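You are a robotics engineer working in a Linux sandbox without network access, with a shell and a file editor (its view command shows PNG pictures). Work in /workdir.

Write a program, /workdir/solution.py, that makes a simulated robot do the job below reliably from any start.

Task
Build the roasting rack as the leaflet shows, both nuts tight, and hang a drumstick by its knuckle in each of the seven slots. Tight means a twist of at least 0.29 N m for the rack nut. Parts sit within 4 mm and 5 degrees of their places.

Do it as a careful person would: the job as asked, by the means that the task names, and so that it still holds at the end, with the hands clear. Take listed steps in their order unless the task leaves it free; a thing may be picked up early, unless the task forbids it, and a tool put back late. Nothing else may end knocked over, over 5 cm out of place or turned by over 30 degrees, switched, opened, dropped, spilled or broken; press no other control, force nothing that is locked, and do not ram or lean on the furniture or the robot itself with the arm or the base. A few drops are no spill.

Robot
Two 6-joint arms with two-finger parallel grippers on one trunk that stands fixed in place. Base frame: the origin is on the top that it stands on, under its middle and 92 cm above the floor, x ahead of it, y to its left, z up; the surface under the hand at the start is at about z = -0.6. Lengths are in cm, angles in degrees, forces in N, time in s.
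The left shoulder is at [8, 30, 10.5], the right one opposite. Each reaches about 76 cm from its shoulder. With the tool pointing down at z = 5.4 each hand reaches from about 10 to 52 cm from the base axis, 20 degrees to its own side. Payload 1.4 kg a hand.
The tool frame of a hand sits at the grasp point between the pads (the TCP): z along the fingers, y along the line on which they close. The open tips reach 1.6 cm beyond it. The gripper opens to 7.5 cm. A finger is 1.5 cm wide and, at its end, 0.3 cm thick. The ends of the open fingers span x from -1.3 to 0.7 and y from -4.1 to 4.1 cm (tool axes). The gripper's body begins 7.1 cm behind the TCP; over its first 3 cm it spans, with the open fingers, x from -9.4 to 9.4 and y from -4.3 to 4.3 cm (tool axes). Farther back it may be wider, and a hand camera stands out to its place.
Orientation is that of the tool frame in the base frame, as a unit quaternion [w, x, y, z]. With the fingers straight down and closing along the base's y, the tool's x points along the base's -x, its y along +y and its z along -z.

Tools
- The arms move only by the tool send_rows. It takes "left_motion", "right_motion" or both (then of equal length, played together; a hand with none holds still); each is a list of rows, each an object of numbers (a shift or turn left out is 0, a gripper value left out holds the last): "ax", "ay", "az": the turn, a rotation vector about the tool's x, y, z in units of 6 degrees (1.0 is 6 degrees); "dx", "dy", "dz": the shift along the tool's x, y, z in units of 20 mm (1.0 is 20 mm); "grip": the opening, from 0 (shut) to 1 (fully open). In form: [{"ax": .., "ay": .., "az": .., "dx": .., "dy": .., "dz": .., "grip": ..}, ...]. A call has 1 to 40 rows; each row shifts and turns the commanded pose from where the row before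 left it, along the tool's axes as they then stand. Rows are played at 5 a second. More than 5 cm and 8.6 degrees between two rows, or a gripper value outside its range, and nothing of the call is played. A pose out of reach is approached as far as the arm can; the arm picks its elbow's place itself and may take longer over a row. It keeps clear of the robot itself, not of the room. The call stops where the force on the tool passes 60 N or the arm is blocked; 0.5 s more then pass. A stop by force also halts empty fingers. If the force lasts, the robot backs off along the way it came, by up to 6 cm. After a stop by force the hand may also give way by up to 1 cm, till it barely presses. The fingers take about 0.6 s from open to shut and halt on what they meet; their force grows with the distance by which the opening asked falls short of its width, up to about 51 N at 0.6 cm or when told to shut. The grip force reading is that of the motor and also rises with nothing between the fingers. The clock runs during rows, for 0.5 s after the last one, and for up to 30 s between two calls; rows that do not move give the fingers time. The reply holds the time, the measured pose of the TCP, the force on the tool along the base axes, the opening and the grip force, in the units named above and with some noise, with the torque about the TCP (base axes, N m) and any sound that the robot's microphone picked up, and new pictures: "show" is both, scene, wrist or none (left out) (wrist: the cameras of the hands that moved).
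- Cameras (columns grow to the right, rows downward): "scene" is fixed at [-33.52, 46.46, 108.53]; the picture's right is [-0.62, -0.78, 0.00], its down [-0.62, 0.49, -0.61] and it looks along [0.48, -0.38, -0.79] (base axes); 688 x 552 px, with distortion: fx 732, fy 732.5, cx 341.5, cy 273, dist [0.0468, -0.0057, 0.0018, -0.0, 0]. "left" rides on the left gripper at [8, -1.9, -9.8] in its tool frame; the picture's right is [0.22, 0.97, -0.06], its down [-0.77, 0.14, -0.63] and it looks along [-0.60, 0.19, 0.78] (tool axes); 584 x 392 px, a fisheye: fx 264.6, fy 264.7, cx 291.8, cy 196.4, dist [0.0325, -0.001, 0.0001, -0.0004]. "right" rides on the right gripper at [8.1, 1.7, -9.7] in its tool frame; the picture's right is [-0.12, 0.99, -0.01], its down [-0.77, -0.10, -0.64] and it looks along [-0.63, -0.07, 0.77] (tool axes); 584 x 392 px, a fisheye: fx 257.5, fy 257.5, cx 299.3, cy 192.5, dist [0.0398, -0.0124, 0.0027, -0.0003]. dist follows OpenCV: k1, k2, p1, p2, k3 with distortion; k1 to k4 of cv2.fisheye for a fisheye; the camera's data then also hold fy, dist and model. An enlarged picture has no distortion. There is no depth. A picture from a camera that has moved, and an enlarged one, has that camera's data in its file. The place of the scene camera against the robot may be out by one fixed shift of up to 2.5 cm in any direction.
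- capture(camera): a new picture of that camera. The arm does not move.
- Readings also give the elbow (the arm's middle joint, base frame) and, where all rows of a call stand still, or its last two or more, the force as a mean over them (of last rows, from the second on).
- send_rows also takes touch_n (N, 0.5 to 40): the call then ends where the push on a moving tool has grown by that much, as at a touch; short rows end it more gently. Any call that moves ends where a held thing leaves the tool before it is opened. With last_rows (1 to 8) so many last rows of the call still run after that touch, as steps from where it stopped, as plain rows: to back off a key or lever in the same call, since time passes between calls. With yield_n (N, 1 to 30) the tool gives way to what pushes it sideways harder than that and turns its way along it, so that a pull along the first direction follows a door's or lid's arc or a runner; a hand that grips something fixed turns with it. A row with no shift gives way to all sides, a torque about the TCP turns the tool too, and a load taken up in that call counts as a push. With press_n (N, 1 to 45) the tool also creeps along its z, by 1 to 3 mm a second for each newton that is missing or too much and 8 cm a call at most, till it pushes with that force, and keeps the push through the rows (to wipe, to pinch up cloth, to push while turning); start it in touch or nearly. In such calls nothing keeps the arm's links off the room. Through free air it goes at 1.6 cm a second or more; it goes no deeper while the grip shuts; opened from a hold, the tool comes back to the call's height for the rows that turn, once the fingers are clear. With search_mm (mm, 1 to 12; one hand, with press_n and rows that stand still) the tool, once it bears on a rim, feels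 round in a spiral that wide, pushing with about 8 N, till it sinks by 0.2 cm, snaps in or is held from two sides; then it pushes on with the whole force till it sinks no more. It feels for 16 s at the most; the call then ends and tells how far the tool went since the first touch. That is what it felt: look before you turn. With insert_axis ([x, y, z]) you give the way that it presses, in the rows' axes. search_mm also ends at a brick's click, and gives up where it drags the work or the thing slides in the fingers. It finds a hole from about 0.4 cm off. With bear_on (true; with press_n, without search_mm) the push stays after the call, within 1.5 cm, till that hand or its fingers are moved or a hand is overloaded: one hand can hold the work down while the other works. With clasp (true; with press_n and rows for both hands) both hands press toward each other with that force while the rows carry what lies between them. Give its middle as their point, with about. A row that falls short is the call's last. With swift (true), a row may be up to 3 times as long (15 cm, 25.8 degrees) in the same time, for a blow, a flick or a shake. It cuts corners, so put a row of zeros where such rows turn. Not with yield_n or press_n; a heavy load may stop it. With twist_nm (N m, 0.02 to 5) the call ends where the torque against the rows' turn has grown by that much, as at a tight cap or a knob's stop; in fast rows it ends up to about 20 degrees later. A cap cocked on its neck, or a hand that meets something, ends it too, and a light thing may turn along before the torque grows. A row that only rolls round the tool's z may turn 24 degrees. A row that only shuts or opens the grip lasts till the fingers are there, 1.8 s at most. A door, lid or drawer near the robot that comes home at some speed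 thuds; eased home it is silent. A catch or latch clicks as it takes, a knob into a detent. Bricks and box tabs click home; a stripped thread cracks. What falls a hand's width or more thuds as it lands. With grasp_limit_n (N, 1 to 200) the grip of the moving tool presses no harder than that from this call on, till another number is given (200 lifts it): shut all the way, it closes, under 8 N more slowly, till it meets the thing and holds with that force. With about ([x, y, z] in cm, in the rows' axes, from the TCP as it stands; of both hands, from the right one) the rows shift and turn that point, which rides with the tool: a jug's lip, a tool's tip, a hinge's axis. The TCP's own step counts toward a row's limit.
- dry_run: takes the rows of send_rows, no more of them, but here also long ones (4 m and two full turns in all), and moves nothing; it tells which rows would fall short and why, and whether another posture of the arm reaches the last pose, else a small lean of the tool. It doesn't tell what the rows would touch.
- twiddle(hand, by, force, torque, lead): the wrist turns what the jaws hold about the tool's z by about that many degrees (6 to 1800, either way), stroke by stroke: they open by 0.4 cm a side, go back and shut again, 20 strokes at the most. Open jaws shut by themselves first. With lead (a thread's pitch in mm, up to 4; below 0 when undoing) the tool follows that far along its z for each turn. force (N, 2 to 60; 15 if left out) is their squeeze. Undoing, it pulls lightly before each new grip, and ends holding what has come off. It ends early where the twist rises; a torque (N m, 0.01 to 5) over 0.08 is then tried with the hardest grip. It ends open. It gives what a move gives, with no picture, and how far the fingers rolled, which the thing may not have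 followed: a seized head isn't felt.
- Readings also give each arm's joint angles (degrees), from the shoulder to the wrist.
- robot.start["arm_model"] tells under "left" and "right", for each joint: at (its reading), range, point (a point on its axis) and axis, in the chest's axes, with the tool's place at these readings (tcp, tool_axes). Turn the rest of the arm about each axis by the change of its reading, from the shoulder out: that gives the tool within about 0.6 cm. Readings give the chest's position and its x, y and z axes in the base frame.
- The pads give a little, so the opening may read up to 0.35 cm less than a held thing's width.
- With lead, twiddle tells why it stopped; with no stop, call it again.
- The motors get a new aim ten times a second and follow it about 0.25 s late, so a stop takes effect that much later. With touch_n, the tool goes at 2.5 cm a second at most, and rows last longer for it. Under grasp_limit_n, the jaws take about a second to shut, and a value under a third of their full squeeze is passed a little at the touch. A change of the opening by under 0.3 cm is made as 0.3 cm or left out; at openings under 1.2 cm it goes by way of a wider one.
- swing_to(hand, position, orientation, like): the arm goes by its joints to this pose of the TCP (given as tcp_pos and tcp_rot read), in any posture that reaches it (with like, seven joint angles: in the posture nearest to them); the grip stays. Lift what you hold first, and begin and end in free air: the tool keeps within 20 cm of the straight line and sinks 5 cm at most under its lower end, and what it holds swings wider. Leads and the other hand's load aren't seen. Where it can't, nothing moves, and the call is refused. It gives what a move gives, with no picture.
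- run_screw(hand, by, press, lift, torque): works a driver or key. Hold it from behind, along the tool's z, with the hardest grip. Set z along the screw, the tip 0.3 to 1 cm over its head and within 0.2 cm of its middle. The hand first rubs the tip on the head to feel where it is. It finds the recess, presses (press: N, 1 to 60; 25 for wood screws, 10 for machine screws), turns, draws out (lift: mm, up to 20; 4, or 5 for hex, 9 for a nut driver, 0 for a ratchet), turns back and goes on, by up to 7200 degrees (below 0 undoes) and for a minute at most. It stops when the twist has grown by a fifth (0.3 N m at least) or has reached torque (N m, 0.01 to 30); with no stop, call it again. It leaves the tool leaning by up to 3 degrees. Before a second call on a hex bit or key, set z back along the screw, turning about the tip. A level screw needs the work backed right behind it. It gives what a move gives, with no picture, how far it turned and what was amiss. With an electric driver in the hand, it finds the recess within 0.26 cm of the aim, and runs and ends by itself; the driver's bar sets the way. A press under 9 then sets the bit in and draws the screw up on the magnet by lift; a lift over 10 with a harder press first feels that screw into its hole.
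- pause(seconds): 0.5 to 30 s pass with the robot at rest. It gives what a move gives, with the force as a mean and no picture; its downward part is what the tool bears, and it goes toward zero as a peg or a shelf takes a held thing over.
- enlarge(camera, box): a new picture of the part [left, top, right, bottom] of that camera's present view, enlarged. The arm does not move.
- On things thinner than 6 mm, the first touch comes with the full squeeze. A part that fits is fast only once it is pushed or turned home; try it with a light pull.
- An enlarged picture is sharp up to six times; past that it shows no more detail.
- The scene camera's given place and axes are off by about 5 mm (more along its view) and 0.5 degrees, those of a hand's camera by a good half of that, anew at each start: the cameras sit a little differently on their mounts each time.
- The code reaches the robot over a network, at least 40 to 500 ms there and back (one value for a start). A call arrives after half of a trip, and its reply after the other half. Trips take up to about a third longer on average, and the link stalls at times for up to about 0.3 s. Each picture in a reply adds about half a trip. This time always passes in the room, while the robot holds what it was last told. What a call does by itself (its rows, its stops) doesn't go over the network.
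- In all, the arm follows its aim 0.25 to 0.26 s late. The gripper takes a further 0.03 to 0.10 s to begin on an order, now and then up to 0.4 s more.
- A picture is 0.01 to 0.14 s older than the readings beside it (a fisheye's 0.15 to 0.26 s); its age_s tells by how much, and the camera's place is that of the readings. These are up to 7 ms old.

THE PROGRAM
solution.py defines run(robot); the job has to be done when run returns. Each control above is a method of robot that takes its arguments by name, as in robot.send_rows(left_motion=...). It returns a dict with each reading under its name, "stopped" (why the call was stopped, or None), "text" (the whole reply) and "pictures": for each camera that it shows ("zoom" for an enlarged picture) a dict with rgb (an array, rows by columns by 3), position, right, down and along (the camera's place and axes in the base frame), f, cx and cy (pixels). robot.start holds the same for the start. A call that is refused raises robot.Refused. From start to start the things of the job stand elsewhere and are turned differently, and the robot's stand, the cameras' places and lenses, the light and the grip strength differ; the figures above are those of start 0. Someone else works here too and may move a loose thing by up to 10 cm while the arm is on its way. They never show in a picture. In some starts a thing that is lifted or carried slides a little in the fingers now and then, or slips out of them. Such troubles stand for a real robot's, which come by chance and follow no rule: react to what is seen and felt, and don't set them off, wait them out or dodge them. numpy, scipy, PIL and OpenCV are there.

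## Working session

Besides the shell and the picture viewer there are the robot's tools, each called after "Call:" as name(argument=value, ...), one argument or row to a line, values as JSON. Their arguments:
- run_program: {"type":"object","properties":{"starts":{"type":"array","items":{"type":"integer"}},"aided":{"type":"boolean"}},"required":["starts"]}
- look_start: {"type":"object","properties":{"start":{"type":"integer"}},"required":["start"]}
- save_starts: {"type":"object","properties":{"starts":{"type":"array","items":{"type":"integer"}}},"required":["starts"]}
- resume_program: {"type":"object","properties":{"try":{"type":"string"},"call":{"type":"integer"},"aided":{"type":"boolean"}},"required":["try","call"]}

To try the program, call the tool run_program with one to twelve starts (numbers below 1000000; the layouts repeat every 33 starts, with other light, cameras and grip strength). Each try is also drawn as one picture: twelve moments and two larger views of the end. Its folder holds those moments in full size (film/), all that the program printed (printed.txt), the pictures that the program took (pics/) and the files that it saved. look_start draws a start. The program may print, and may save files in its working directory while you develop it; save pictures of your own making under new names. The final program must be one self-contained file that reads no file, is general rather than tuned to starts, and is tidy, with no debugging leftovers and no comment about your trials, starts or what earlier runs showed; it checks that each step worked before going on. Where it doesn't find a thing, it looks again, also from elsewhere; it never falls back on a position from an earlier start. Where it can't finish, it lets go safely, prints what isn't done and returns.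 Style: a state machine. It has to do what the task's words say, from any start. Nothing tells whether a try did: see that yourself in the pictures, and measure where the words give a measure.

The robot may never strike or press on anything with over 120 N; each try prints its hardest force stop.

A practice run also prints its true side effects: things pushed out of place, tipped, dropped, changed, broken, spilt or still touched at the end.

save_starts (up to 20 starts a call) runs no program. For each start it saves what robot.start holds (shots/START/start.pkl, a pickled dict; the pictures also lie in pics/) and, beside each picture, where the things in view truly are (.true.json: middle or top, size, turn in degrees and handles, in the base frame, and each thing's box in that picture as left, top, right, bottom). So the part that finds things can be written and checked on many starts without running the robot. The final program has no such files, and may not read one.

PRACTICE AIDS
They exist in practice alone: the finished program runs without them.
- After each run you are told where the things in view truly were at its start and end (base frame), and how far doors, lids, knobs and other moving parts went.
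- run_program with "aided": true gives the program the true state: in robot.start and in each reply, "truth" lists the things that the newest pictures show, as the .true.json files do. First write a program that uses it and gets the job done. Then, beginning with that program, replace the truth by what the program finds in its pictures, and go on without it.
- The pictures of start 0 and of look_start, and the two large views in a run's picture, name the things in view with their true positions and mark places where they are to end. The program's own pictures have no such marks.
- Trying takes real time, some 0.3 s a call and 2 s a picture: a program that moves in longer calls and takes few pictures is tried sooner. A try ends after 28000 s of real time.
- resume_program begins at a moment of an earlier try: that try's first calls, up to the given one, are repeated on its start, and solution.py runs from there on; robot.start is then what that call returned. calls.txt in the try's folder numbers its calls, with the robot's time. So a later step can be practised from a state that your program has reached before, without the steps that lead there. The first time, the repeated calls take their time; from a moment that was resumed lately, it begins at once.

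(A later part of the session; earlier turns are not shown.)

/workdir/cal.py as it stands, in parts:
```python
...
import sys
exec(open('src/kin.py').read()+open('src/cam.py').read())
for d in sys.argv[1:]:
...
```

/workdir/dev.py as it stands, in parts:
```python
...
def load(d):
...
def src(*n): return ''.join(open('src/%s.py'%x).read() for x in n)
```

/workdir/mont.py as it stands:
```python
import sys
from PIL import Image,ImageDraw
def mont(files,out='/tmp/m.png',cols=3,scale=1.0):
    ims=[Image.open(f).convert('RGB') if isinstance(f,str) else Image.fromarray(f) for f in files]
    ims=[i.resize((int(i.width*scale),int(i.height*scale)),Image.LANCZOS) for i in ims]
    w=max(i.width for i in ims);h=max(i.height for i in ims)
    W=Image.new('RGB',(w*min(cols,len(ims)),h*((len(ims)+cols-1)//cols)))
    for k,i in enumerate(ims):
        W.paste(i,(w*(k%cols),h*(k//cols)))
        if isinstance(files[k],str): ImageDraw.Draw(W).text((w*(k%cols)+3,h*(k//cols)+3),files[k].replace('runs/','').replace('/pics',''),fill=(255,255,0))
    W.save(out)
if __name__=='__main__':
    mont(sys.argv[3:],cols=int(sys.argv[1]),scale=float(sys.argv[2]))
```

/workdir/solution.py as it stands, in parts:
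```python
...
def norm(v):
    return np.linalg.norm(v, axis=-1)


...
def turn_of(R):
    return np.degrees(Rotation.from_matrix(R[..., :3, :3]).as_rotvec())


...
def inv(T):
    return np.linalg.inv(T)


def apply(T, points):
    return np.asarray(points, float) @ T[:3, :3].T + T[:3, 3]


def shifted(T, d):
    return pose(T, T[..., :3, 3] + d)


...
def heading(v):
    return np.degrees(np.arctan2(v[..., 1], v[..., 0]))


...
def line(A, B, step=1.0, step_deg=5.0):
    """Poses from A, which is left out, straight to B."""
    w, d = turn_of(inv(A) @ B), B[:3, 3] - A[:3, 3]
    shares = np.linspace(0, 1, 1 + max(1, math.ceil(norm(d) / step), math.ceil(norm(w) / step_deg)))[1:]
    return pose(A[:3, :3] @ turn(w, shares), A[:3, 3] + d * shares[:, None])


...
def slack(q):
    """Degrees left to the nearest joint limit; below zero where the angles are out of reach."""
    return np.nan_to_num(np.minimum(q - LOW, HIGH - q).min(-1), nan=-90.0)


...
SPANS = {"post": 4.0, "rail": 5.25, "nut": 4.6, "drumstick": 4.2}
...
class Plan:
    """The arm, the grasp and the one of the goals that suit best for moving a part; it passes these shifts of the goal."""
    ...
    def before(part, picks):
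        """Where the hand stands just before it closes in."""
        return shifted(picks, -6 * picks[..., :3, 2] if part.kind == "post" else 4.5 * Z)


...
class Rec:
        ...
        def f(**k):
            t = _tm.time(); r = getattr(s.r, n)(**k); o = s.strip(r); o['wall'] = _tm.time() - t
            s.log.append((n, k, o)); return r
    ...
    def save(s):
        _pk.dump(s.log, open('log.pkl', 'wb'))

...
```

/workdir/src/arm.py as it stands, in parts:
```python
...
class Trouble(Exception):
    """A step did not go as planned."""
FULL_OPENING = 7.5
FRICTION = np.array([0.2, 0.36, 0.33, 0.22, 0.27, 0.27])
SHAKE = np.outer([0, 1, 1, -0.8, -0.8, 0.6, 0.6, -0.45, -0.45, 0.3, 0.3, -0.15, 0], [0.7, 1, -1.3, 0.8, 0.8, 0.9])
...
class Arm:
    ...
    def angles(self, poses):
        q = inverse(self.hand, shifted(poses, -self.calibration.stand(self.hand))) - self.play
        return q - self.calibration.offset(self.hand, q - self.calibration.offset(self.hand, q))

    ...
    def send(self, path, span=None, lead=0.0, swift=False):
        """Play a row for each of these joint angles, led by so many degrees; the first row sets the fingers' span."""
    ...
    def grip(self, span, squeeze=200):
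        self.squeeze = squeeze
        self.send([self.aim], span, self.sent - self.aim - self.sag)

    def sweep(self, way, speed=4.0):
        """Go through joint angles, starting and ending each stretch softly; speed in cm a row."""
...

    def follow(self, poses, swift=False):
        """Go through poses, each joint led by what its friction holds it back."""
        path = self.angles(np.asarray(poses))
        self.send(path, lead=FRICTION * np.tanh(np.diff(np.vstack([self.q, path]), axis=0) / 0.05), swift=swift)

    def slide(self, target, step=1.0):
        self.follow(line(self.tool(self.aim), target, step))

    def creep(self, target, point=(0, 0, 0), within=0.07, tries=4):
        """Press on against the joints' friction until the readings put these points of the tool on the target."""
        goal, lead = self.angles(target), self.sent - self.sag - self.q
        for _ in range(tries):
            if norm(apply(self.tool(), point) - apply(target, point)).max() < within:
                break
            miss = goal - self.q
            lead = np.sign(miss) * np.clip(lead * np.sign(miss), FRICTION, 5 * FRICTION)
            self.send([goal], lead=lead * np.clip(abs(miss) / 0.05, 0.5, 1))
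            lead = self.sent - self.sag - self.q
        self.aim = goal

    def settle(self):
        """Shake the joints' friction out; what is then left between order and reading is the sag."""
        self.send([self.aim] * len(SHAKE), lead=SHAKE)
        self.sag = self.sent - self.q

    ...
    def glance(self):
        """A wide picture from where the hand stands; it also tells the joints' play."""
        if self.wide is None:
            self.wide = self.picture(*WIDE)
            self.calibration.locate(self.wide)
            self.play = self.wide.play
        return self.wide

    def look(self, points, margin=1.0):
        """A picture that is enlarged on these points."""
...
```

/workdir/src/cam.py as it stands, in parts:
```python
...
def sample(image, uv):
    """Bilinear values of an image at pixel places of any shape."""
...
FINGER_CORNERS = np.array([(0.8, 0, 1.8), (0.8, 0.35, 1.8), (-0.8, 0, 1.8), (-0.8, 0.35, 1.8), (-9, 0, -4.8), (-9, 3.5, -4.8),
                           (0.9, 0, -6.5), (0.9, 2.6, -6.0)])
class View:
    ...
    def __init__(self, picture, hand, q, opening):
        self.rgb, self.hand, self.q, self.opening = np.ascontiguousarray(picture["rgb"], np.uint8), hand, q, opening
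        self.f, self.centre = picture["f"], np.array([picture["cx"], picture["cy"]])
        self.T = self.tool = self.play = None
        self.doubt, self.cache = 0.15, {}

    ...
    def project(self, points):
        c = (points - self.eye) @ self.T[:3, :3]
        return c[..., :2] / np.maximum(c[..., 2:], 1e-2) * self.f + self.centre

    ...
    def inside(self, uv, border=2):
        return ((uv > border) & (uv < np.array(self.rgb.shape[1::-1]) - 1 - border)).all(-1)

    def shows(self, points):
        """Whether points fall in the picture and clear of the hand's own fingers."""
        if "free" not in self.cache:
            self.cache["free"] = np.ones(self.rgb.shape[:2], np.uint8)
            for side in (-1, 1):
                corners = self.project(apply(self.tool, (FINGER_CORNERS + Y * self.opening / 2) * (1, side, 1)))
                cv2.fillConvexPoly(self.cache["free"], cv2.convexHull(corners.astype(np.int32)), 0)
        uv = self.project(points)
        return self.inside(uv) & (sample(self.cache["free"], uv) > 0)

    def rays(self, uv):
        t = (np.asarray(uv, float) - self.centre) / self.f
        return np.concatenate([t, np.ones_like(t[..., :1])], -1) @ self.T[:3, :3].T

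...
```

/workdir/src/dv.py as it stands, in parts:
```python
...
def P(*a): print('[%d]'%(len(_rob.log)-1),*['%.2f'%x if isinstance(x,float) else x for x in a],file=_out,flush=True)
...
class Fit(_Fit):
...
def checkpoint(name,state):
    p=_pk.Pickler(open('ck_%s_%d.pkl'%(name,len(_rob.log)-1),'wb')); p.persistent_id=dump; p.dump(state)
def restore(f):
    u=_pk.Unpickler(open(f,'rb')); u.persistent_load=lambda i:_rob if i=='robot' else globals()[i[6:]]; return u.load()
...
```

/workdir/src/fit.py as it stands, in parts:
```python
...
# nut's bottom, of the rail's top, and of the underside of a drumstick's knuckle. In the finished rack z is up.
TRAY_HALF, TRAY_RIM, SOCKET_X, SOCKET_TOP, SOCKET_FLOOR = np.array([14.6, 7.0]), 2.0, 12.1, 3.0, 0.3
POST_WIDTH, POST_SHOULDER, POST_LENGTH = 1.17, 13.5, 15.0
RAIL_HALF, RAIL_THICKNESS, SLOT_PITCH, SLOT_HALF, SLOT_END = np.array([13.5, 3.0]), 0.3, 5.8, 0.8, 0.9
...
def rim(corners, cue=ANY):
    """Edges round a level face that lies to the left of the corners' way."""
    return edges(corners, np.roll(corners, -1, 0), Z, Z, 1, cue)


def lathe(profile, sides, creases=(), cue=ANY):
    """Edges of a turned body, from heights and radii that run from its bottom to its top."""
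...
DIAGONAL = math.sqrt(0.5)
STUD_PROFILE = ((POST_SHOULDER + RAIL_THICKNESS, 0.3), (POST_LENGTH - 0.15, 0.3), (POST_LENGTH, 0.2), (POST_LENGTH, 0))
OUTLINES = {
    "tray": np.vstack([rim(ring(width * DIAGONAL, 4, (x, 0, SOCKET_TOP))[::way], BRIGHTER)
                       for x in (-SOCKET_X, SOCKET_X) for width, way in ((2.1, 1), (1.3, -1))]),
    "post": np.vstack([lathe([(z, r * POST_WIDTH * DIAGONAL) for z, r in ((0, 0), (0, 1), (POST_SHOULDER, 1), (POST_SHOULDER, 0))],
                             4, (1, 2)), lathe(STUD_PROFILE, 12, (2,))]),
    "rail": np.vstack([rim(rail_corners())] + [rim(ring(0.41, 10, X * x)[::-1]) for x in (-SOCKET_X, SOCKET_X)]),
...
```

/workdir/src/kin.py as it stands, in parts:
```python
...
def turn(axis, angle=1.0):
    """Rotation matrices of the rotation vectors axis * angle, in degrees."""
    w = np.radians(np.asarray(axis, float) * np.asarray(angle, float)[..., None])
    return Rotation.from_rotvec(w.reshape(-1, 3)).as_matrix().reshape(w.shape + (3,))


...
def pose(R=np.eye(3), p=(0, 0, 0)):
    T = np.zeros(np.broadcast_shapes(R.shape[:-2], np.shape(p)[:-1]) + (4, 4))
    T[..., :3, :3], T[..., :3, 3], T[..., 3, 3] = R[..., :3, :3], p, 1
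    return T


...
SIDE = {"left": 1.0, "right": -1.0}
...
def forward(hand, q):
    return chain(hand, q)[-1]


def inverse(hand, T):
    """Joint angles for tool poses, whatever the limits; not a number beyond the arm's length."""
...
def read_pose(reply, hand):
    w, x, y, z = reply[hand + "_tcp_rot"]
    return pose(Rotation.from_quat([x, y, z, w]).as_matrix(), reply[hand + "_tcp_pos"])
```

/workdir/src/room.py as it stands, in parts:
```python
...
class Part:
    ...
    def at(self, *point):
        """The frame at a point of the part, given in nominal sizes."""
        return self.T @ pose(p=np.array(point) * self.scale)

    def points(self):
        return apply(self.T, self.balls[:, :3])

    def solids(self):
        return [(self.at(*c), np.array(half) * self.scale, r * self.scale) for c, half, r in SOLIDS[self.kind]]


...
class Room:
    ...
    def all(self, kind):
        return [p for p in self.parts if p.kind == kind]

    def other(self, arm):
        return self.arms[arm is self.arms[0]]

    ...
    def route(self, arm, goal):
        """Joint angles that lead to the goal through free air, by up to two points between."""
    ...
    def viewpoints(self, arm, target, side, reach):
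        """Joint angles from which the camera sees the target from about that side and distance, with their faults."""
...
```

View /workdir/runs/010_start0/film.png

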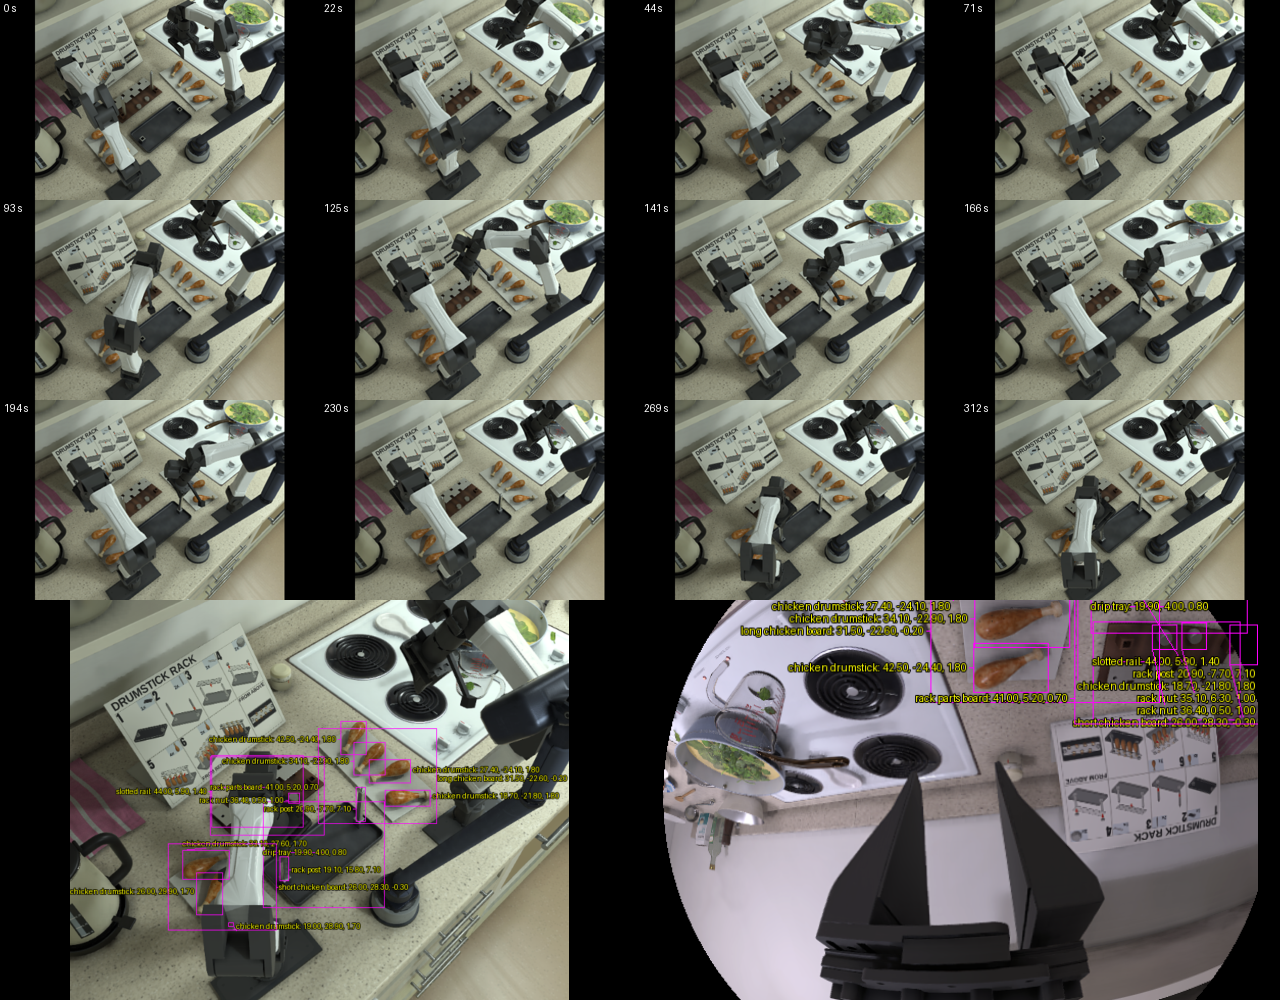

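View /tmp/m.png

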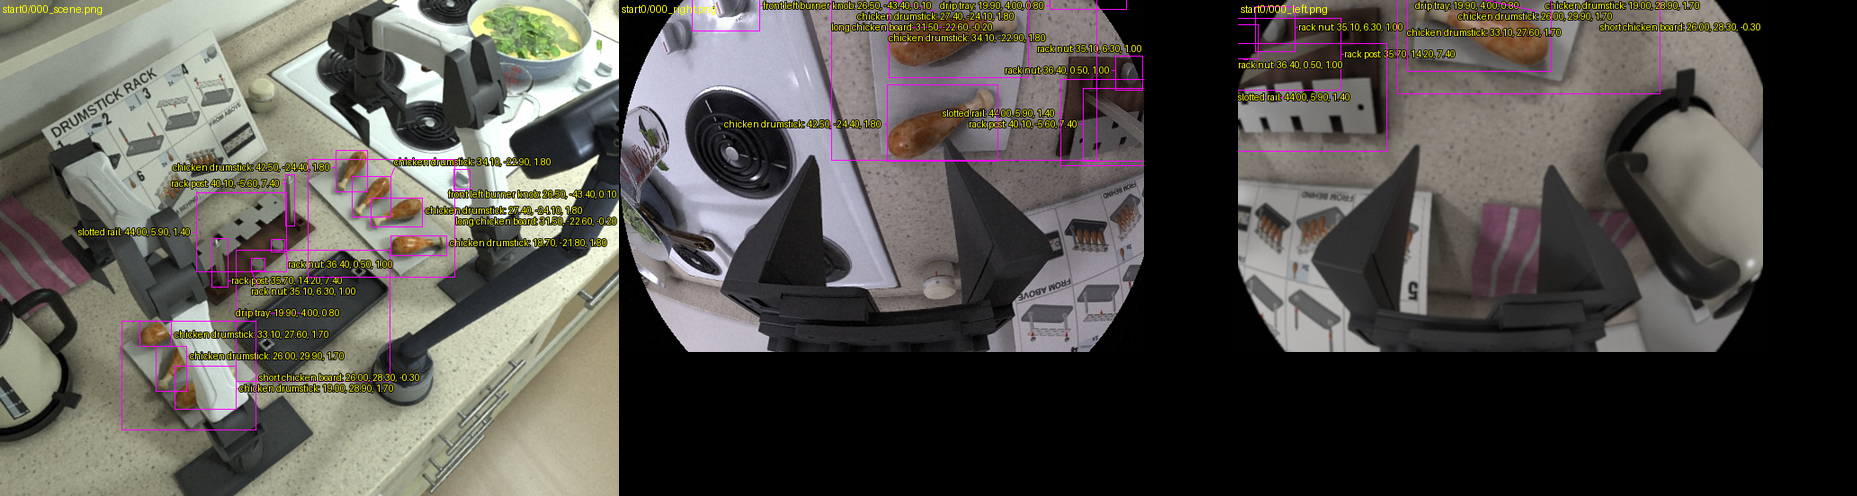

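```bash
cd /workdir && cat > /tmp/a.py <<'E'
import sys; sys.path.insert(0,'/workdir')
from dev import *
exec(src('kin','cam','fit','arm','room','plan','job'))
class R: pass
u=pickle.Unpickler(open('runs/010_start0/ck_fit_0.pkl','rb')); u.persistent_load=lambda i:None if i=='robot' else globals()[i[6:]]; J=u.load()
L=pickle.load(open('runs/010_start0/log.pkl','rb'))
C={a.hand:forward(a.hand,a.sent) for a in J.room.arms}
prev=None
for i,(n,k,r) in enumerate(L):
    for h in SIDE:
        if h+'_motion' in k:
            for w in k[h+'_motion']:
                C[h]=C[h]@pose(turn([w['ax']*6,w['ay']*6,w['az']*6]),[w['dx']*2,w['dy']*2,w['dz']*2])
            q=inverse(h,read_pose(r,h)); c=inverse(h,C[h]); q0=inverse(h,read_pose(L[i-1][2],h))
            if 16<=i<=62: print(i,len(k[h+'_motion']),'asked',c-q0,'moved',q-q0,'left',c-q)
E
python /tmp/a.py
```

```text
Traceback (most recent call last):
  File "/tmp/a.py", line 14, in <module>
    q=inverse(h,read_pose(r,h)); c=inverse(h,C[h]); q0=inverse(h,read_pose(L[i-1][2],h))
                                                                 ~~~~~~~~~^^^^^^^^^^^^^
  File "<string>", line 120, in read_pose
KeyError: 'right_tcp_rot'
```

```bash
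cd /workdir && python - <<'E'
s=open('/tmp/a.py').read()
s=s.replace("q0=inverse(h,read_pose(L[i-1][2],h))","q0=last.get(h,q); last[h]=q").replace("prev=None","last={}")
open('/tmp/a.py','w').write(s)
E
python /tmp/a.py
```

```text
16 13 asked [-0.02 -0.44  0.22  0.09 -0.33 -0.15] moved [-0.04 -0.15  0.32  0.08 -0.32 -0.3 ] left [ 0.02 -0.28 -0.1   0.02 -0.01  0.15]
19 5 asked [-0.69 -1.32  4.18 -4.27 -0.29  1.03] moved [-0.57 -0.78  3.71 -3.69 -0.16  0.57] left [-0.12 -0.54  0.47 -0.58 -0.13  0.46]
20 1 asked [ 0.28  0.14  0.71 -0.97  0.13  0.52] moved [ 0.27 -0.05  0.51 -0.54  0.06  0.2 ] left [ 0.01  0.19  0.21 -0.43  0.07  0.32]
21 1 asked [-0.39  0.3  -0.69  0.39 -0.33 -0.26] moved [-0.3   0.01 -0.07  0.23 -0.12 -0.17] left [-0.1   0.29 -0.62  0.16 -0.21 -0.09]
22 1 asked [ 0.3   0.4  -0.82 -0.28  0.33  0.34] moved [ 0.03  0.25 -0.18 -0.08  0.44  0.26] left [ 0.27  0.15 -0.64 -0.2  -0.12  0.08]
23 1 asked [ 0.3  -0.79 -0.39  0.13 -0.66 -0.35] moved [ 0.25 -0.01 -0.21  0.08 -0.33 -0.19] left [ 0.05 -0.77 -0.18  0.05 -0.32 -0.16]
26 1 asked [-0.15  0.36 -0.64  0.64  0.83 -0.32] moved [-0.11  0.04  0.08  0.15  0.52 -0.34] left [-0.05  0.31 -0.72  0.49  0.31  0.02]
27 1 asked [ 0.29  0.55 -1.01  0.74  0.36  0.6 ] moved [ 0.22  0.22 -0.13  0.18 -0.05  0.1 ] left [ 0.07  0.33 -0.88  0.56  0.41  0.5 ]
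28 1 asked [-0.33  0.04 -1.04  0.63  0.5   0.58] moved [-0.05 -0.14 -0.12 -0.04  0.05  0.2 ] left [-0.27  0.17 -0.91  0.66  0.45  0.38]
29 1 asked [-0.37  0.32 -0.7   0.77  0.45 -0.24] moved [-0.28  0.07 -0.08  0.11  0.38 -0.13] left [-0.09  0.25 -0.62  0.67  0.08 -0.11]
32 1 asked [ 0.41 -1.04  0.83 -0.76 -1.5   0.01] moved [ 0.3  -0.15  0.37 -0.53 -0.93 -0.03] left [ 0.11 -0.89  0.46 -0.23 -0.57  0.04]
33 1 asked [-0.29 -1.13  0.7  -0.15 -0.85  0.33] moved [-0.22 -0.31  0.26 -0.01 -0.53  0.29] left [-0.07 -0.82  0.43 -0.13 -0.33  0.04]
34 1 asked [ 0.33  0.14 -0.34 -0.11  0.5  -0.38] moved [ 0.2   0.02  0.02 -0.05  0.27 -0.23] left [ 0.13  0.12 -0.36 -0.06  0.23 -0.16]
35 1 asked [-0.27  0.1  -0.48  0.2  -0.18 -0.13] moved [-0.22 -0.04  0.06 -0.01 -0.15 -0.12] left [-0.05  0.14 -0.54  0.2  -0.03 -0.01]
38 7 asked [ 0.19 -0.26  3.13 -3.11  0.09  0.16] moved [ 0.23 -0.62  1.43 -1.54 -0.07  0.11] left [-0.03  0.36  1.7  -1.58  0.16  0.04]
39 4 asked [ 0.77  0.94 -2.15  1.97 -0.13 -0.82] moved [ 0.49  0.46 -1.29  1.76  0.04 -0.51] left [ 0.28  0.48 -0.86  0.21 -0.17 -0.32]
40 1 asked [ 0.33  0.92 -1.29 -0.12  0.13 -0.51] moved [ 0.07  0.42 -0.56  0.09  0.18 -0.44] left [ 0.26  0.5  -0.72 -0.21 -0.05 -0.07]
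41 1 asked [-0.1   0.12  0.37 -0.33 -0.45  0.67] moved [-0.06 -0.02  0.03 -0.04 -0.11  0.43] left [-0.04  0.15  0.34 -0.28 -0.34  0.23]
42 1 asked [ 0.24  0.11  0.45 -0.36 -0.4  -0.31] moved [ 0.08  0.02  0.13 -0.04 -0.08 -0.08] left [ 0.16  0.09  0.31 -0.32 -0.31 -0.23]
45 1 asked [-0.55  0.66 -0.97  0.77  1.37  0.66] moved [-0.23  0.03  0.03  0.39  1.    0.28] left [-0.32  0.63 -1.01  0.38  0.36  0.38]
46 1 asked [-0.45  1.18 -1.58  0.52  0.47 -0.13] moved [-0.22  0.73 -0.95  0.32  0.22  0.07] left [-0.23  0.45 -0.64  0.2   0.25 -0.2 ]
47 1 asked [ 0.3  -0.83  0.6  -0.38 -0.4  -0.31] moved [ 0.12 -0.5   0.33 -0.28 -0.12 -0.17] left [ 0.18 -0.33  0.27 -0.1  -0.28 -0.14]
48 1 asked [-0.17  0.39  0.24  0.34  0.13  0.48] moved [-0.07  0.1   0.2   0.17  0.1   0.01] left [-0.09  0.29  0.04  0.17  0.03  0.47]
51 1 asked [ 0.52 -0.61  0.35 -0.6  -1.38 -0.3 ] moved [ 0.28 -0.11  0.14 -0.27 -0.84 -0.03] left [ 0.24 -0.51  0.21 -0.33 -0.55 -0.27]
52 1 asked [ 0.15  0.14 -0.28 -0.45 -0.81 -0.42] moved [-0.1  -0.02  0.07 -0.09 -0.25 -0.09] left [ 0.26  0.16 -0.35 -0.36 -0.55 -0.33]
53 1 asked [ 0.39  0.24 -0.52 -0.26 -0.29 -0.39] moved [ 0.2   0.09 -0.11  0.08 -0.06 -0.32] left [ 0.18  0.15 -0.41 -0.34 -0.23 -0.07]
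56 7 asked [-0.41  0.23  2.92 -2.95  1.4   0.83] moved [-0.14 -0.45  1.27 -1.33  0.52  0.72] left [-0.27  0.68  1.64 -1.61  0.88  0.11]
57 4 asked [-0.15 -0.38 -1.57  1.84  0.61 -0.06] moved [-0.1   0.05 -0.99  1.64  0.25  0.09] left [-0.05 -0.43 -0.58  0.2   0.36 -0.15]
58 1 asked [-0.26  0.27 -0.73 -0.18  0.74 -0.45] moved [-0.   -0.05 -0.2  -0.07  0.5  -0.13] left [-0.25  0.33 -0.53 -0.1   0.24 -0.32]
59 1 asked [-0.33  0.58  0.26  0.23 -0.4  -0.49] moved [-0.01  0.19  0.1   0.03 -0.23 -0.34] left [-0.31  0.39  0.16  0.2  -0.17 -0.15]
62 1 asked [ 0.76 -1.03  0.7  -0.64 -1.49 -0.38] moved [ 0.69 -0.34  0.58 -0.52 -1.12 -0.4 ] left [ 0.07 -0.7   0.12 -0.13 -0.37  0.02]
```

```bash
cd /workdir && grep -E "^\[(18|25|31|37|44|50|55|61)\]" runs/010_start0/out.txt | cut -c1-170
```

```text
[18]   fit16 ['tray'] [19.93  3.81  0.03] d [ 0. -0. -0.] [ 0.    0.   -0.02] sup 0.83 0.62 46 LL
[18]   fit17 ['post'] [20.54 -7.9   4.65] d [0.01 0.06 0.02] [-0.16  0.44  0.15] sup 0.96 0.53 70 LL
[18] foot [-0.21  0.01  1.72] [-0.43  0.57 -0.04] play [ 0.27  0.08  0.02  0.02 -0.09 -0.06]
[25]   fit18 ['tray'] [19.82  3.87  0.03] d [-0.11  0.06 -0.  ] [0.   0.   0.02] sup 0.80 0.44 46 LL
[25]   fit19 ['post'] [21.14 -7.87  3.28] d [-0.04  0.05  0.01] [-0.08 -0.65  0.1 ] sup 0.90 0.53 70 LL
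[25] foot [ 0.5  -0.02  0.35] [ 0.06 -0.72  0.06] play [-0.02  0.09  0.06  0.01  0.23  0.04]
[31]   fit20 ['tray'] [19.93  3.81  0.03] d [ 0.11 -0.07  0.  ] [-0.    0.    0.01] sup 0.76 0.54 46 LL
[31]   fit21 ['post'] [20.52 -7.69  3.3 ] d [0.01 0.06 0.02] [-0.26  0.49  0.19] sup 0.92 0.55 72 LL
[31] foot [-0.23  0.22  0.37] [0.3  1.19 0.07] play [ 0.25  0.05  0.04  0.03 -0.09 -0.06]
[37]   fit22 ['tray'] [19.93  3.82  0.03] d [0.   0.01 0.  ] [-0.    0.    0.01] sup 0.83 0.62 46 LL
[37]   fit23 ['post'] [21.04 -7.99  3.22] d [0.01 0.07 0.02] [-0.26  0.51  0.17] sup 0.96 0.54 70 LL
[37] foot [ 0.29 -0.09  0.29] [-0.03 -0.1  -0.22] play [ 0.18  0.05  0.02 -0.   -0.06  0.02]
[44]   fit24 ['tray'] [19.9   3.82  0.03] d [-0.02  0.    0.  ] [-0.   -0.    0.02] sup 0.78 0.59 46 LL
[44]   fit25 ['post'] [21.07 -7.78  3.27] d [-0.04  0.06  0.01] [-0.17 -0.68  0.11] sup 0.93 0.54 70 LL
[44] foot [0.34 0.12 0.34] [ 0.02 -1.21 -0.09] play [ 0.01  0.04  0.04 -0.02 -0.04 -0.02]
[50]   fit26 ['tray'] [19.96  3.86  0.03] d [0.05 0.04 0.  ] [ 0.   -0.   -0.03] sup 0.70 0.43 46 LL
[50]   fit27 ['post'] [20.37 -7.65  3.23] d [0.01 0.07 0.02] [-0.33  0.44  0.23] sup 0.95 0.53 73 LL
[50] foot [-0.42  0.21  0.3 ] [0.2  1.07 0.1 ] play [ 0.2   0.03 -0.   -0.05 -0.09 -0.02]
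[55]   fit28 ['tray'] [19.93  3.81  0.03] d [-0.03 -0.05  0.  ] [-0.   -0.    0.01] sup 0.80 0.59 46 LL
[55]   fit29 ['post'] [21.08 -7.86  3.25] d [-0.04  0.06  0.01] [-0.18 -0.76  0.12] sup 0.93 0.54 70 LL
[55] foot [0.32 0.05 0.32] [-0.22 -1.04 -0.41] play [-0.15  0.04  0.03  0.01 -0.    0.06]
[61]   fit30 ['tray'] [19.93  3.85  0.03] d [-0.01  0.04  0.  ] [-0.   -0.   -0.01] sup 0.67 0.43 46 LL
[61]   fit31 ['post'] [20.33 -7.78  3.25] d [0.02 0.08 0.02] [-0.38  0.6   0.23] sup 0.88 0.47 73 LL
[61] foot [-0.42  0.09  0.31] [ 0.2   1.18 -0.07] play [ 0.06 -0.   -0.    0.03 -0.05 -0.01]
```

```bash
cd /workdir && python mont.py 1 1.1 runs/010_start0/fit019.jpg runs/010_start0/fit021.jpg
```

```text
(no output)
```

View /tmp/m.png

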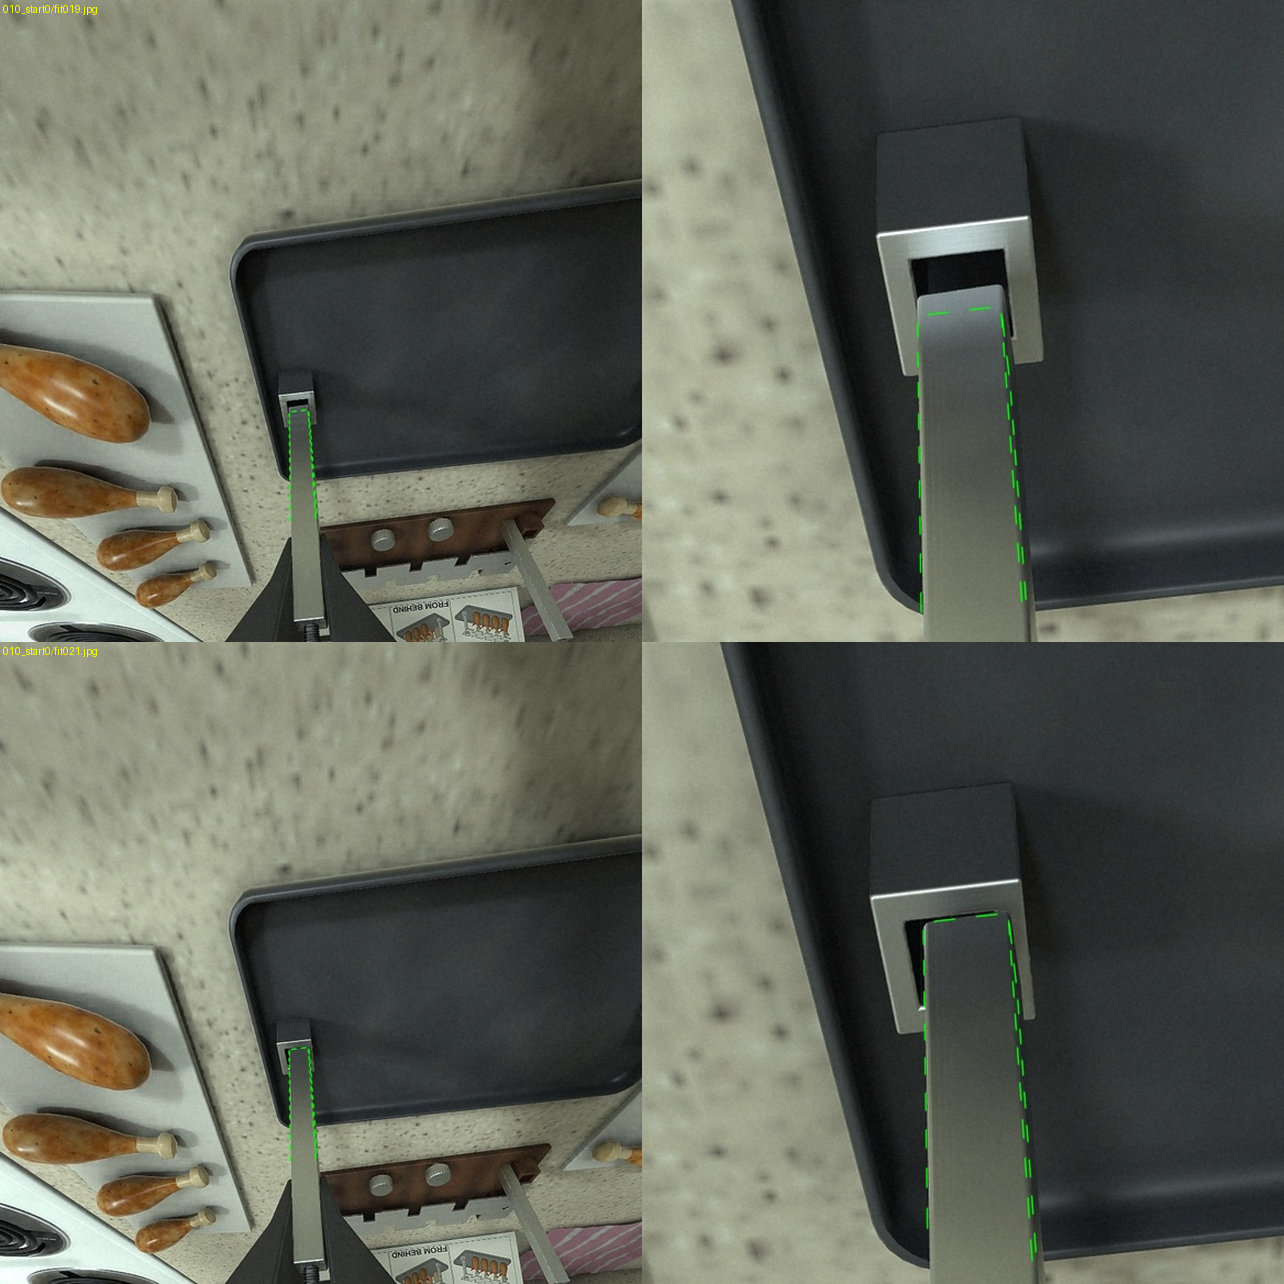

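```bash
cd /workdir
python - <<'E'
import re
s=open('src/fit.py').read()
s=s.replace("12.1, 3.0, 0.3","12.1, 3.0, 0.45")
s=s.replace('''    "post": np.vstack([lathe([(z, r * POST_WIDTH * DIAGONAL) for z, r in ((0, 0), (0, 1), (POST_SHOULDER, 1), (POST_SHOULDER, 0))],
                             4, (1, 2)), lathe(STUD_PROFILE, 12, (2,))]),''','''    "post": np.vstack([np.repeat(BAR, np.where(BAR[:, 2] == BAR[:, 5], 4, 1), 0), lathe(STUD_PROFILE, 12, (2,))]),''')
s=s.replace("OUTLINES = {","BAR = lathe([(z, r * POST_WIDTH * DIAGONAL) for z, r in ((0, 0), (0, 1), (POST_SHOULDER, 1), (POST_SHOULDER, 0))], 4, (1, 2))\nOUTLINES = {")
open('src/fit.py','w').write(s)
s=open('src/cam.py').read()
a=s.index("    def shows(self, points):"); b=s.index("    def rays(")
s=s[:a]+'''    def hide(self, corners):
        """Rule out the part of the picture that a thing with these corners covers."""
        if self.free is None:
            self.free = np.ones(self.rgb.shape[:2], np.uint8)
            for side in (-1, 1):
                self.hide(apply(self.tool, (FINGER_CORNERS + Y * self.opening / 2) * (1, side, 1)))
        corners = corners[(corners - self.eye) @ self.T[:3, 2] > 1]
        if len(corners):
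            cv2.fillConvexPoly(self.free, cv2.convexHull(self.project(corners).astype(np.int32)), 0)

    def shows(self, points):
        """Whether points fall in the picture, clear of the hand's own fingers and of all else that hides them."""
        self.hide(np.zeros((0, 3)))
        uv = self.project(points)
        return self.inside(uv) & (sample(self.free, uv) > 0)

'''+s[b:]
s=s.replace("self.T = self.tool = self.play = None","self.T = self.tool = self.play = self.free = None")
open('src/cam.py','w').write(s)
s=open('src/arm.py').read()
s=s.replace("FRICTION = np.array([0.2, 0.36, 0.33, 0.22, 0.27, 0.27])","FRICTION = np.array([0.15, 0.55, 0.52, 0.35, 0.3, 0.27])")
a=s.index("    def follow("); b=s.index("    def settle(")
s=s[:a]+'''    def follow(self, poses, swift=False):
        """Go through poses, each joint led by what its friction holds it back."""
        path = self.angles(np.asarray(poses))
        moved = path - np.vstack([[self.q] * 3, path])[:-3]
        self.send(path, lead=FRICTION * np.tanh(moved / 0.15), swift=swift)

    def slide(self, target, step=1.0):
        self.follow(line(self.tool(self.aim), target, step))

    def creep(self, target, points=(0, 0, 0), within=0.08, tries=4):
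        """Work against sag and friction until the readings put these points of the tool on the target."""
        for _ in range(tries):
            if norm((apply(self.tool(), points) - apply(target, points)) * (1, 1, 0.6)).max() < within:
                break
            self.follow([target])
            self.sag = np.clip(self.sag + 0.4 * (self.aim - self.q), -1, 1)

'''+s[b:]
open('src/arm.py','w').write(s)
s=open('src/room.py').read()
s=s.replace('''    def solids(self):''','''    def corners(self):
        return apply(self.T, self.outline[:, :3] * self.scale)

    def solids(self):''')
open('src/room.py','w').write(s)
open('src/dv.py','a').write("View.free=None\n")
E
cat > src/job.py <<'E'


# ------------------------------------------------------------------ the job
SQUEEZE = {"post": 200, "rail": 200, "nut": 25, "drumstick": 8}
RAIL_TOP, STUD_TOP = SOCKET_FLOOR + POST_SHOULDER + RAIL_THICKNESS, SOCKET_FLOOR + POST_LENGTH
# How far a part may be from where it is thought to be: as it lies, in the fingers, and in the rack.
LYING = {"post": (0.25, 0.25, 0.02, 0.1, 0.1, 3), "rail": (0.25, 0.25, 0.03, 0.1, 0.1, 1), "nut": (0.25, 0.25, 0.02, 0, 0, 0),
         "drumstick": (0.25, 0.25, 0.05, 0.5, 0.5, 3)}
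HELD = {"post": (0.06, 0.04, 0.06, 0.3, 0.7, 0.3), "rail": (0.1, 0.05, 0.1, 0.5, 2, 0.5), "nut": (0.08, 0.05, 0.08, 0.5, 2, 0.5),
        "drumstick": (0.15, 0.05, 0.15, 3, 10, 3)}
BUILT = {"tray": (0.2, 0.2, 0.01, 0, 0, 0.7), "post": (0.15, 0.15, 0.02, 0.3, 0.3, 1), "rail": (0.25, 0.25, 0.03, 0.7, 0.7, 1)}


class Job:
    def __init__(self, room):
        self.room = room
        self.tray, self.rail = room.all("tray")[0], room.all("rail")[0]
        self.scale = self.tray.scale

    def park(self, arm):
        side = SIDE[arm.hand]
        rest = np.array([side * np.clip(1.5 * (side * self.tray.T[1, 3] - 6), 0, 40), -20, 84, 86, 0, 0])
        if norm(rest - arm.aim) > 1:
            arm.sweep(self.room.route(arm, rest))

    def travel(self, arm, q):
        self.park(self.room.other(arm))
        if slack(q) < -1:
            raise Trouble("a pose is out of reach")
        arm.sweep(self.room.route(arm, q), 2.5 if arm.load else 4.0)

    def inspect(self, points, side, reach, margin=1.5):
        """An enlarged picture of some points, taken from about that side by the hand that can do it best."""
        target = np.reshape(points, (-1, 3)).mean(0)
        choices = [c for arm in self.room.arms for c in self.room.viewpoints(arm, target, side, reach)]
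        if not choices:
            raise Trouble("no hand can look there")
        _, arm, q = min(choices, key=lambda c: c[0])
        self.travel(arm, q)
        return arm.look(points, margin)

    def track(self, part, views, spread, centre=None):
        frame = pose(p=part.points().mean(0) if centre is None else centre)
        fit = Fit(part.outline, views, part.T, part.scale, frame, spread)
        if fit.support < 0.4:
            raise Trouble(f"the {part.kind} is not where it was")
        part.T = fit.T

    def check_hold(self, arm, views):
        """Find the hand's load anew in its pictures, and rule out what it hides there."""
        part, tool = arm.load, arm.tool()
        fit = Fit(part.outline, views, tool @ arm.hold, self.scale, tool, HELD[part.kind])
        part.T, arm.hold = fit.T, inv(tool) @ fit.T
        for view in views:
            view.hide(part.corners())

    def pick(self, plan, part):
        arm = plan.arm
        arm.grip(SPANS[part.kind] * self.scale)
        self.travel(arm, arm.angles(plan.before(part, part.T @ plan.grasp)))
        self.track(part, [arm.look(part.points(), 2)], LYING[part.kind])
        if part.kind == "rail":
            arm.slide(shifted(part.T @ plan.grasp, 1.7 * Z))
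            self.track(part, [arm.glance()], LYING[part.kind])
            arm.creep(shifted(part.T @ plan.grasp, 1.7 * Z))
        arm.slide(part.T @ plan.grasp, 0.7)
        arm.creep(part.T @ plan.grasp)
        P('miss', (inv(part.T @ plan.grasp) @ arm.tool())[:3, 3], arm.force, arm.opening, 'sag', arm.sag)
        arm.grip(0, SQUEEZE[part.kind])
        P('open', arm.opening, arm.force)
        self.track(part, [arm.look(part.points(), 2)], np.array(LYING[part.kind]) * (0.5, 0.5, 0.5, 2, 2, 0.5))
        arm.load, arm.hold = part, inv(arm.tool()) @ part.T
        P('hold', (arm.hold @ plan.grasp)[:3, 3], turn_of(arm.hold @ plan.grasp))

    def let_go(self, arm):
        """Take the push off, open the fingers and draw back."""
        part = arm.load
        arm.send([arm.q])
        part.T = arm.tool() @ arm.hold
        arm.grip(SPANS[part.kind] * self.scale)
        arm.load = None
        arm.slide(Plan.before(part, arm.tool()), 0.7)

    def enter(self, arm, sight, points, press):
        """Try until the load slips past a rim; sight() looks and gives the pose in which the load meets the rim."""
        rim_pose, drift = sight(), np.zeros(3)
        for _ in range(14):
            arm.slide(shifted(rim_pose, 0.3 * Z - drift) @ inv(arm.hold), 0.4)
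            for _ in range(3):
                arm.creep(shifted(rim_pose, 0.3 * Z - drift) @ inv(arm.hold), apply(arm.hold, points), 0.06)
                rim_pose = sight()
                above = apply(arm.load.T, points) - apply(rim_pose, points)
                P('above', above.ravel(), 'sag', arm.sag)
                if norm((above + drift)[:, :2]).max() < 0.09:
                    break
            arm.slide(shifted(rim_pose, -press * Z - drift) @ inv(arm.hold), 0.2)
            below = apply(arm.tool() @ arm.hold, points) - apply(rim_pose, points)
            P('below', below.ravel(), arm.force)
            if below[:, 2].max() < -0.5 * press:
                return rim_pose
            drift += 0.4 * ((below - above).mean(0) * (1, 1, 0) - drift)
        raise Trouble(f"the {arm.load.kind} does not go in")

    def lay_rail(self):
        rail, s = self.rail, self.scale
        posts = sorted(self.room.all("post"), key=lambda p: apply(inv(self.tray.T), p.T[:3, 3])[0])
        holes = np.outer((-SOCKET_X, SOCKET_X), X * s)
        plan = Plan(self.room, rail, self.tray.at(0, 0, RAIL_TOP)[None], [0 * Z, 3.5 * Z])
        arm = plan.arm
        P('plan', arm.hand, plan.comfort, plan.grasp[:3, 3], plan.grasp[:3, 2])

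        def on_studs():
            a, b = (post.at(0, 0, POST_LENGTH + RAIL_THICKNESS)[:3, 3] for post in posts)
            return pose(turn(Z, heading(b - a)), (a + b) / 2)

        def sight():
            tops = [post.at(0, 0, POST_SHOULDER)[:3, 3] for post in posts]
            views = [arm.glance()] + [arm.look(top, 4) for top in tops]
            self.check_hold(arm, views)
            for post, top in zip(posts, tops):
                self.track(post, views, BUILT["post"], top)
            return on_studs()

        self.pick(plan, rail)
        arm.slide(shifted(arm.tool(), 4 * Z))
        self.travel(arm, arm.angles(shifted(on_studs(), 2 * Z) @ inv(arm.hold)))
        rim_pose = self.enter(arm, sight, holes, 0.8)
        arm.slide(shifted(rim_pose, Z * ((POST_SHOULDER - POST_LENGTH) * s - 0.5)) @ inv(arm.hold), 0.3)
        P('home', (apply(arm.tool() @ arm.hold, holes) - apply(rim_pose, holes)).ravel(), arm.force)
        self.let_go(arm)
        self.track(rail, [arm.look(rail.points())], (0.2, 0.2, 0.3, 1, 1, 1))
        P('rail', (inv(self.tray.T) @ rail.T)[:3, 3] / s, turn_of(inv(self.tray.T) @ rail.T))
E
cat > src/e8.py <<'E'

def run(robot):
    global _rob
    _rob=robot=Rec(robot)
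    try:
        J=restore('/workdir/runs/010_start0/ck_posts_228.pkl'); room=J.room; s=J.scale
        for p in room.parts: p.outline=OUTLINES[p.kind]
        J.lay_rail()
        checkpoint('rail',J)
    except Exception: P(_tb.format_exc())
    finally: robot.save()
E
cat > b.sh <<'E'
#!/bin/bash
cd /workdir; for f in kin cam fit find arm room plan job rec dv $1; do [ -f src/$f.py ] && cat src/$f.py; done > solution.py; python -c "import ast;ast.parse(open('/workdir/solution.py').read())"
E
chmod +x b.sh; ./b.sh e8; tail -3 runs/010_start0/calls.txt | cut -c1-150
```

```text
275 311.4 s send_rows
276 311.5 s enlarge
277 311.7 s enlarge
```

Call:
resume_program(
  try="010_start0",
  call=277,
)

```text
start 0: the program ran to its end; ended at 471 s after 197 calls; force stops 0; side effects: roast rail is still touched; picture: runs/011_start0/film.png
truly, at the start (base frame, cm): drip tray middle [19.9, 4.0, 0.8], turned -86.0 degrees; rack post middle [35.7, 14.2, 7.4], turned 99.0 degrees; rack post middle [40.1, -5.6, 7.4], turned 109.0 degrees; slotted rail middle [44.0, 5.9, 1.4], turned 98.0 degrees; chicken drumstick middle [19.0, 28.9, 1.7], turned -3.0 degrees; chicken drumstick middle [26.0, 29.9, 1.7], turned -157.0 degrees; chicken drumstick middle [33.1, 27.6, 1.7], turned -6.0 degrees; chicken drumstick middle [18.7, -21.8, 1.8], turned -28.0 degrees; chicken drumstick middle [27.4, -24.1, 1.8], turned 166.0 degrees; chicken drumstick middle [34.1, -22.9, 1.8], turned -168.0 degrees; chicken drumstick middle [42.5, -24.4, 1.8], turned -156.0 degrees; rack nut middle [35.1, 6.3, 1.0], turned -66.0 degrees; rack nut middle [36.4, 0.5, 1.0], turned 43.0 degrees; long chicken board middle [31.5, -22.6, -0.2], turned -93.0 degrees; short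 chicken board middle [26.0, 28.3, -0.3], turned -86.0 degrees; front left burner knob middle [26.5, -43.4, 0.1], turned to 0.0 degrees (shut 0.0, open 180.0)
truly, at the end (base frame, cm): drip tray middle [19.9, 4.0, 0.8], turned -86.0 degrees; rack post middle [19.0, 16.0, 7.1], turned 94.0 degrees; rack post middle [20.8, -7.5, 7.1], turned 94.0 degrees; slotted rail middle [19.6, 4.1, 14.5], turned -85.0 degrees; chicken drumstick middle [19.0, 28.9, 1.7], turned -3.0 degrees; chicken drumstick middle [26.0, 29.9, 1.7], turned -157.0 degrees; chicken drumstick middle [33.1, 27.6, 1.7], turned -6.0 degrees; chicken drumstick middle [18.7, -21.8, 1.8], turned -28.0 degrees; chicken drumstick middle [27.4, -24.1, 1.8], turned 166.0 degrees; chicken drumstick middle [34.1, -22.9, 1.8], turned -168.0 degrees; chicken drumstick middle [42.5, -24.4, 1.8], turned -156.0 degrees; rack nut middle [35.1, 6.3, 1.0], turned -66.0 degrees; rack nut middle [36.4, 0.5, 1.0], turned 43.0 degrees; rack parts board middle [41.0, 5.2, 0.7], turned -83.0 degrees; long chicken board middle [31.5, -22.6, -0.2], turned -93.0 degrees; front left burner knob middle [26.5, -43.4, 0.1], turned to 0.0 degrees (shut 0.0, open 180.0)
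truly, parts that move: front left burner knob turns from 0 (shut) to 180 (open) degrees: 0 at the start, 0 to 0 on the way, 0 at the end; kettle lid turns from 0 (shut) to 82 (open) degrees: -0 at the start, -0 to -0 on the way, -0 at the end; top left unit drawer slides from 0 (shut) to 475 (open) mm: 0 at the start, 0 to 0 on the way, 0 at the end
```

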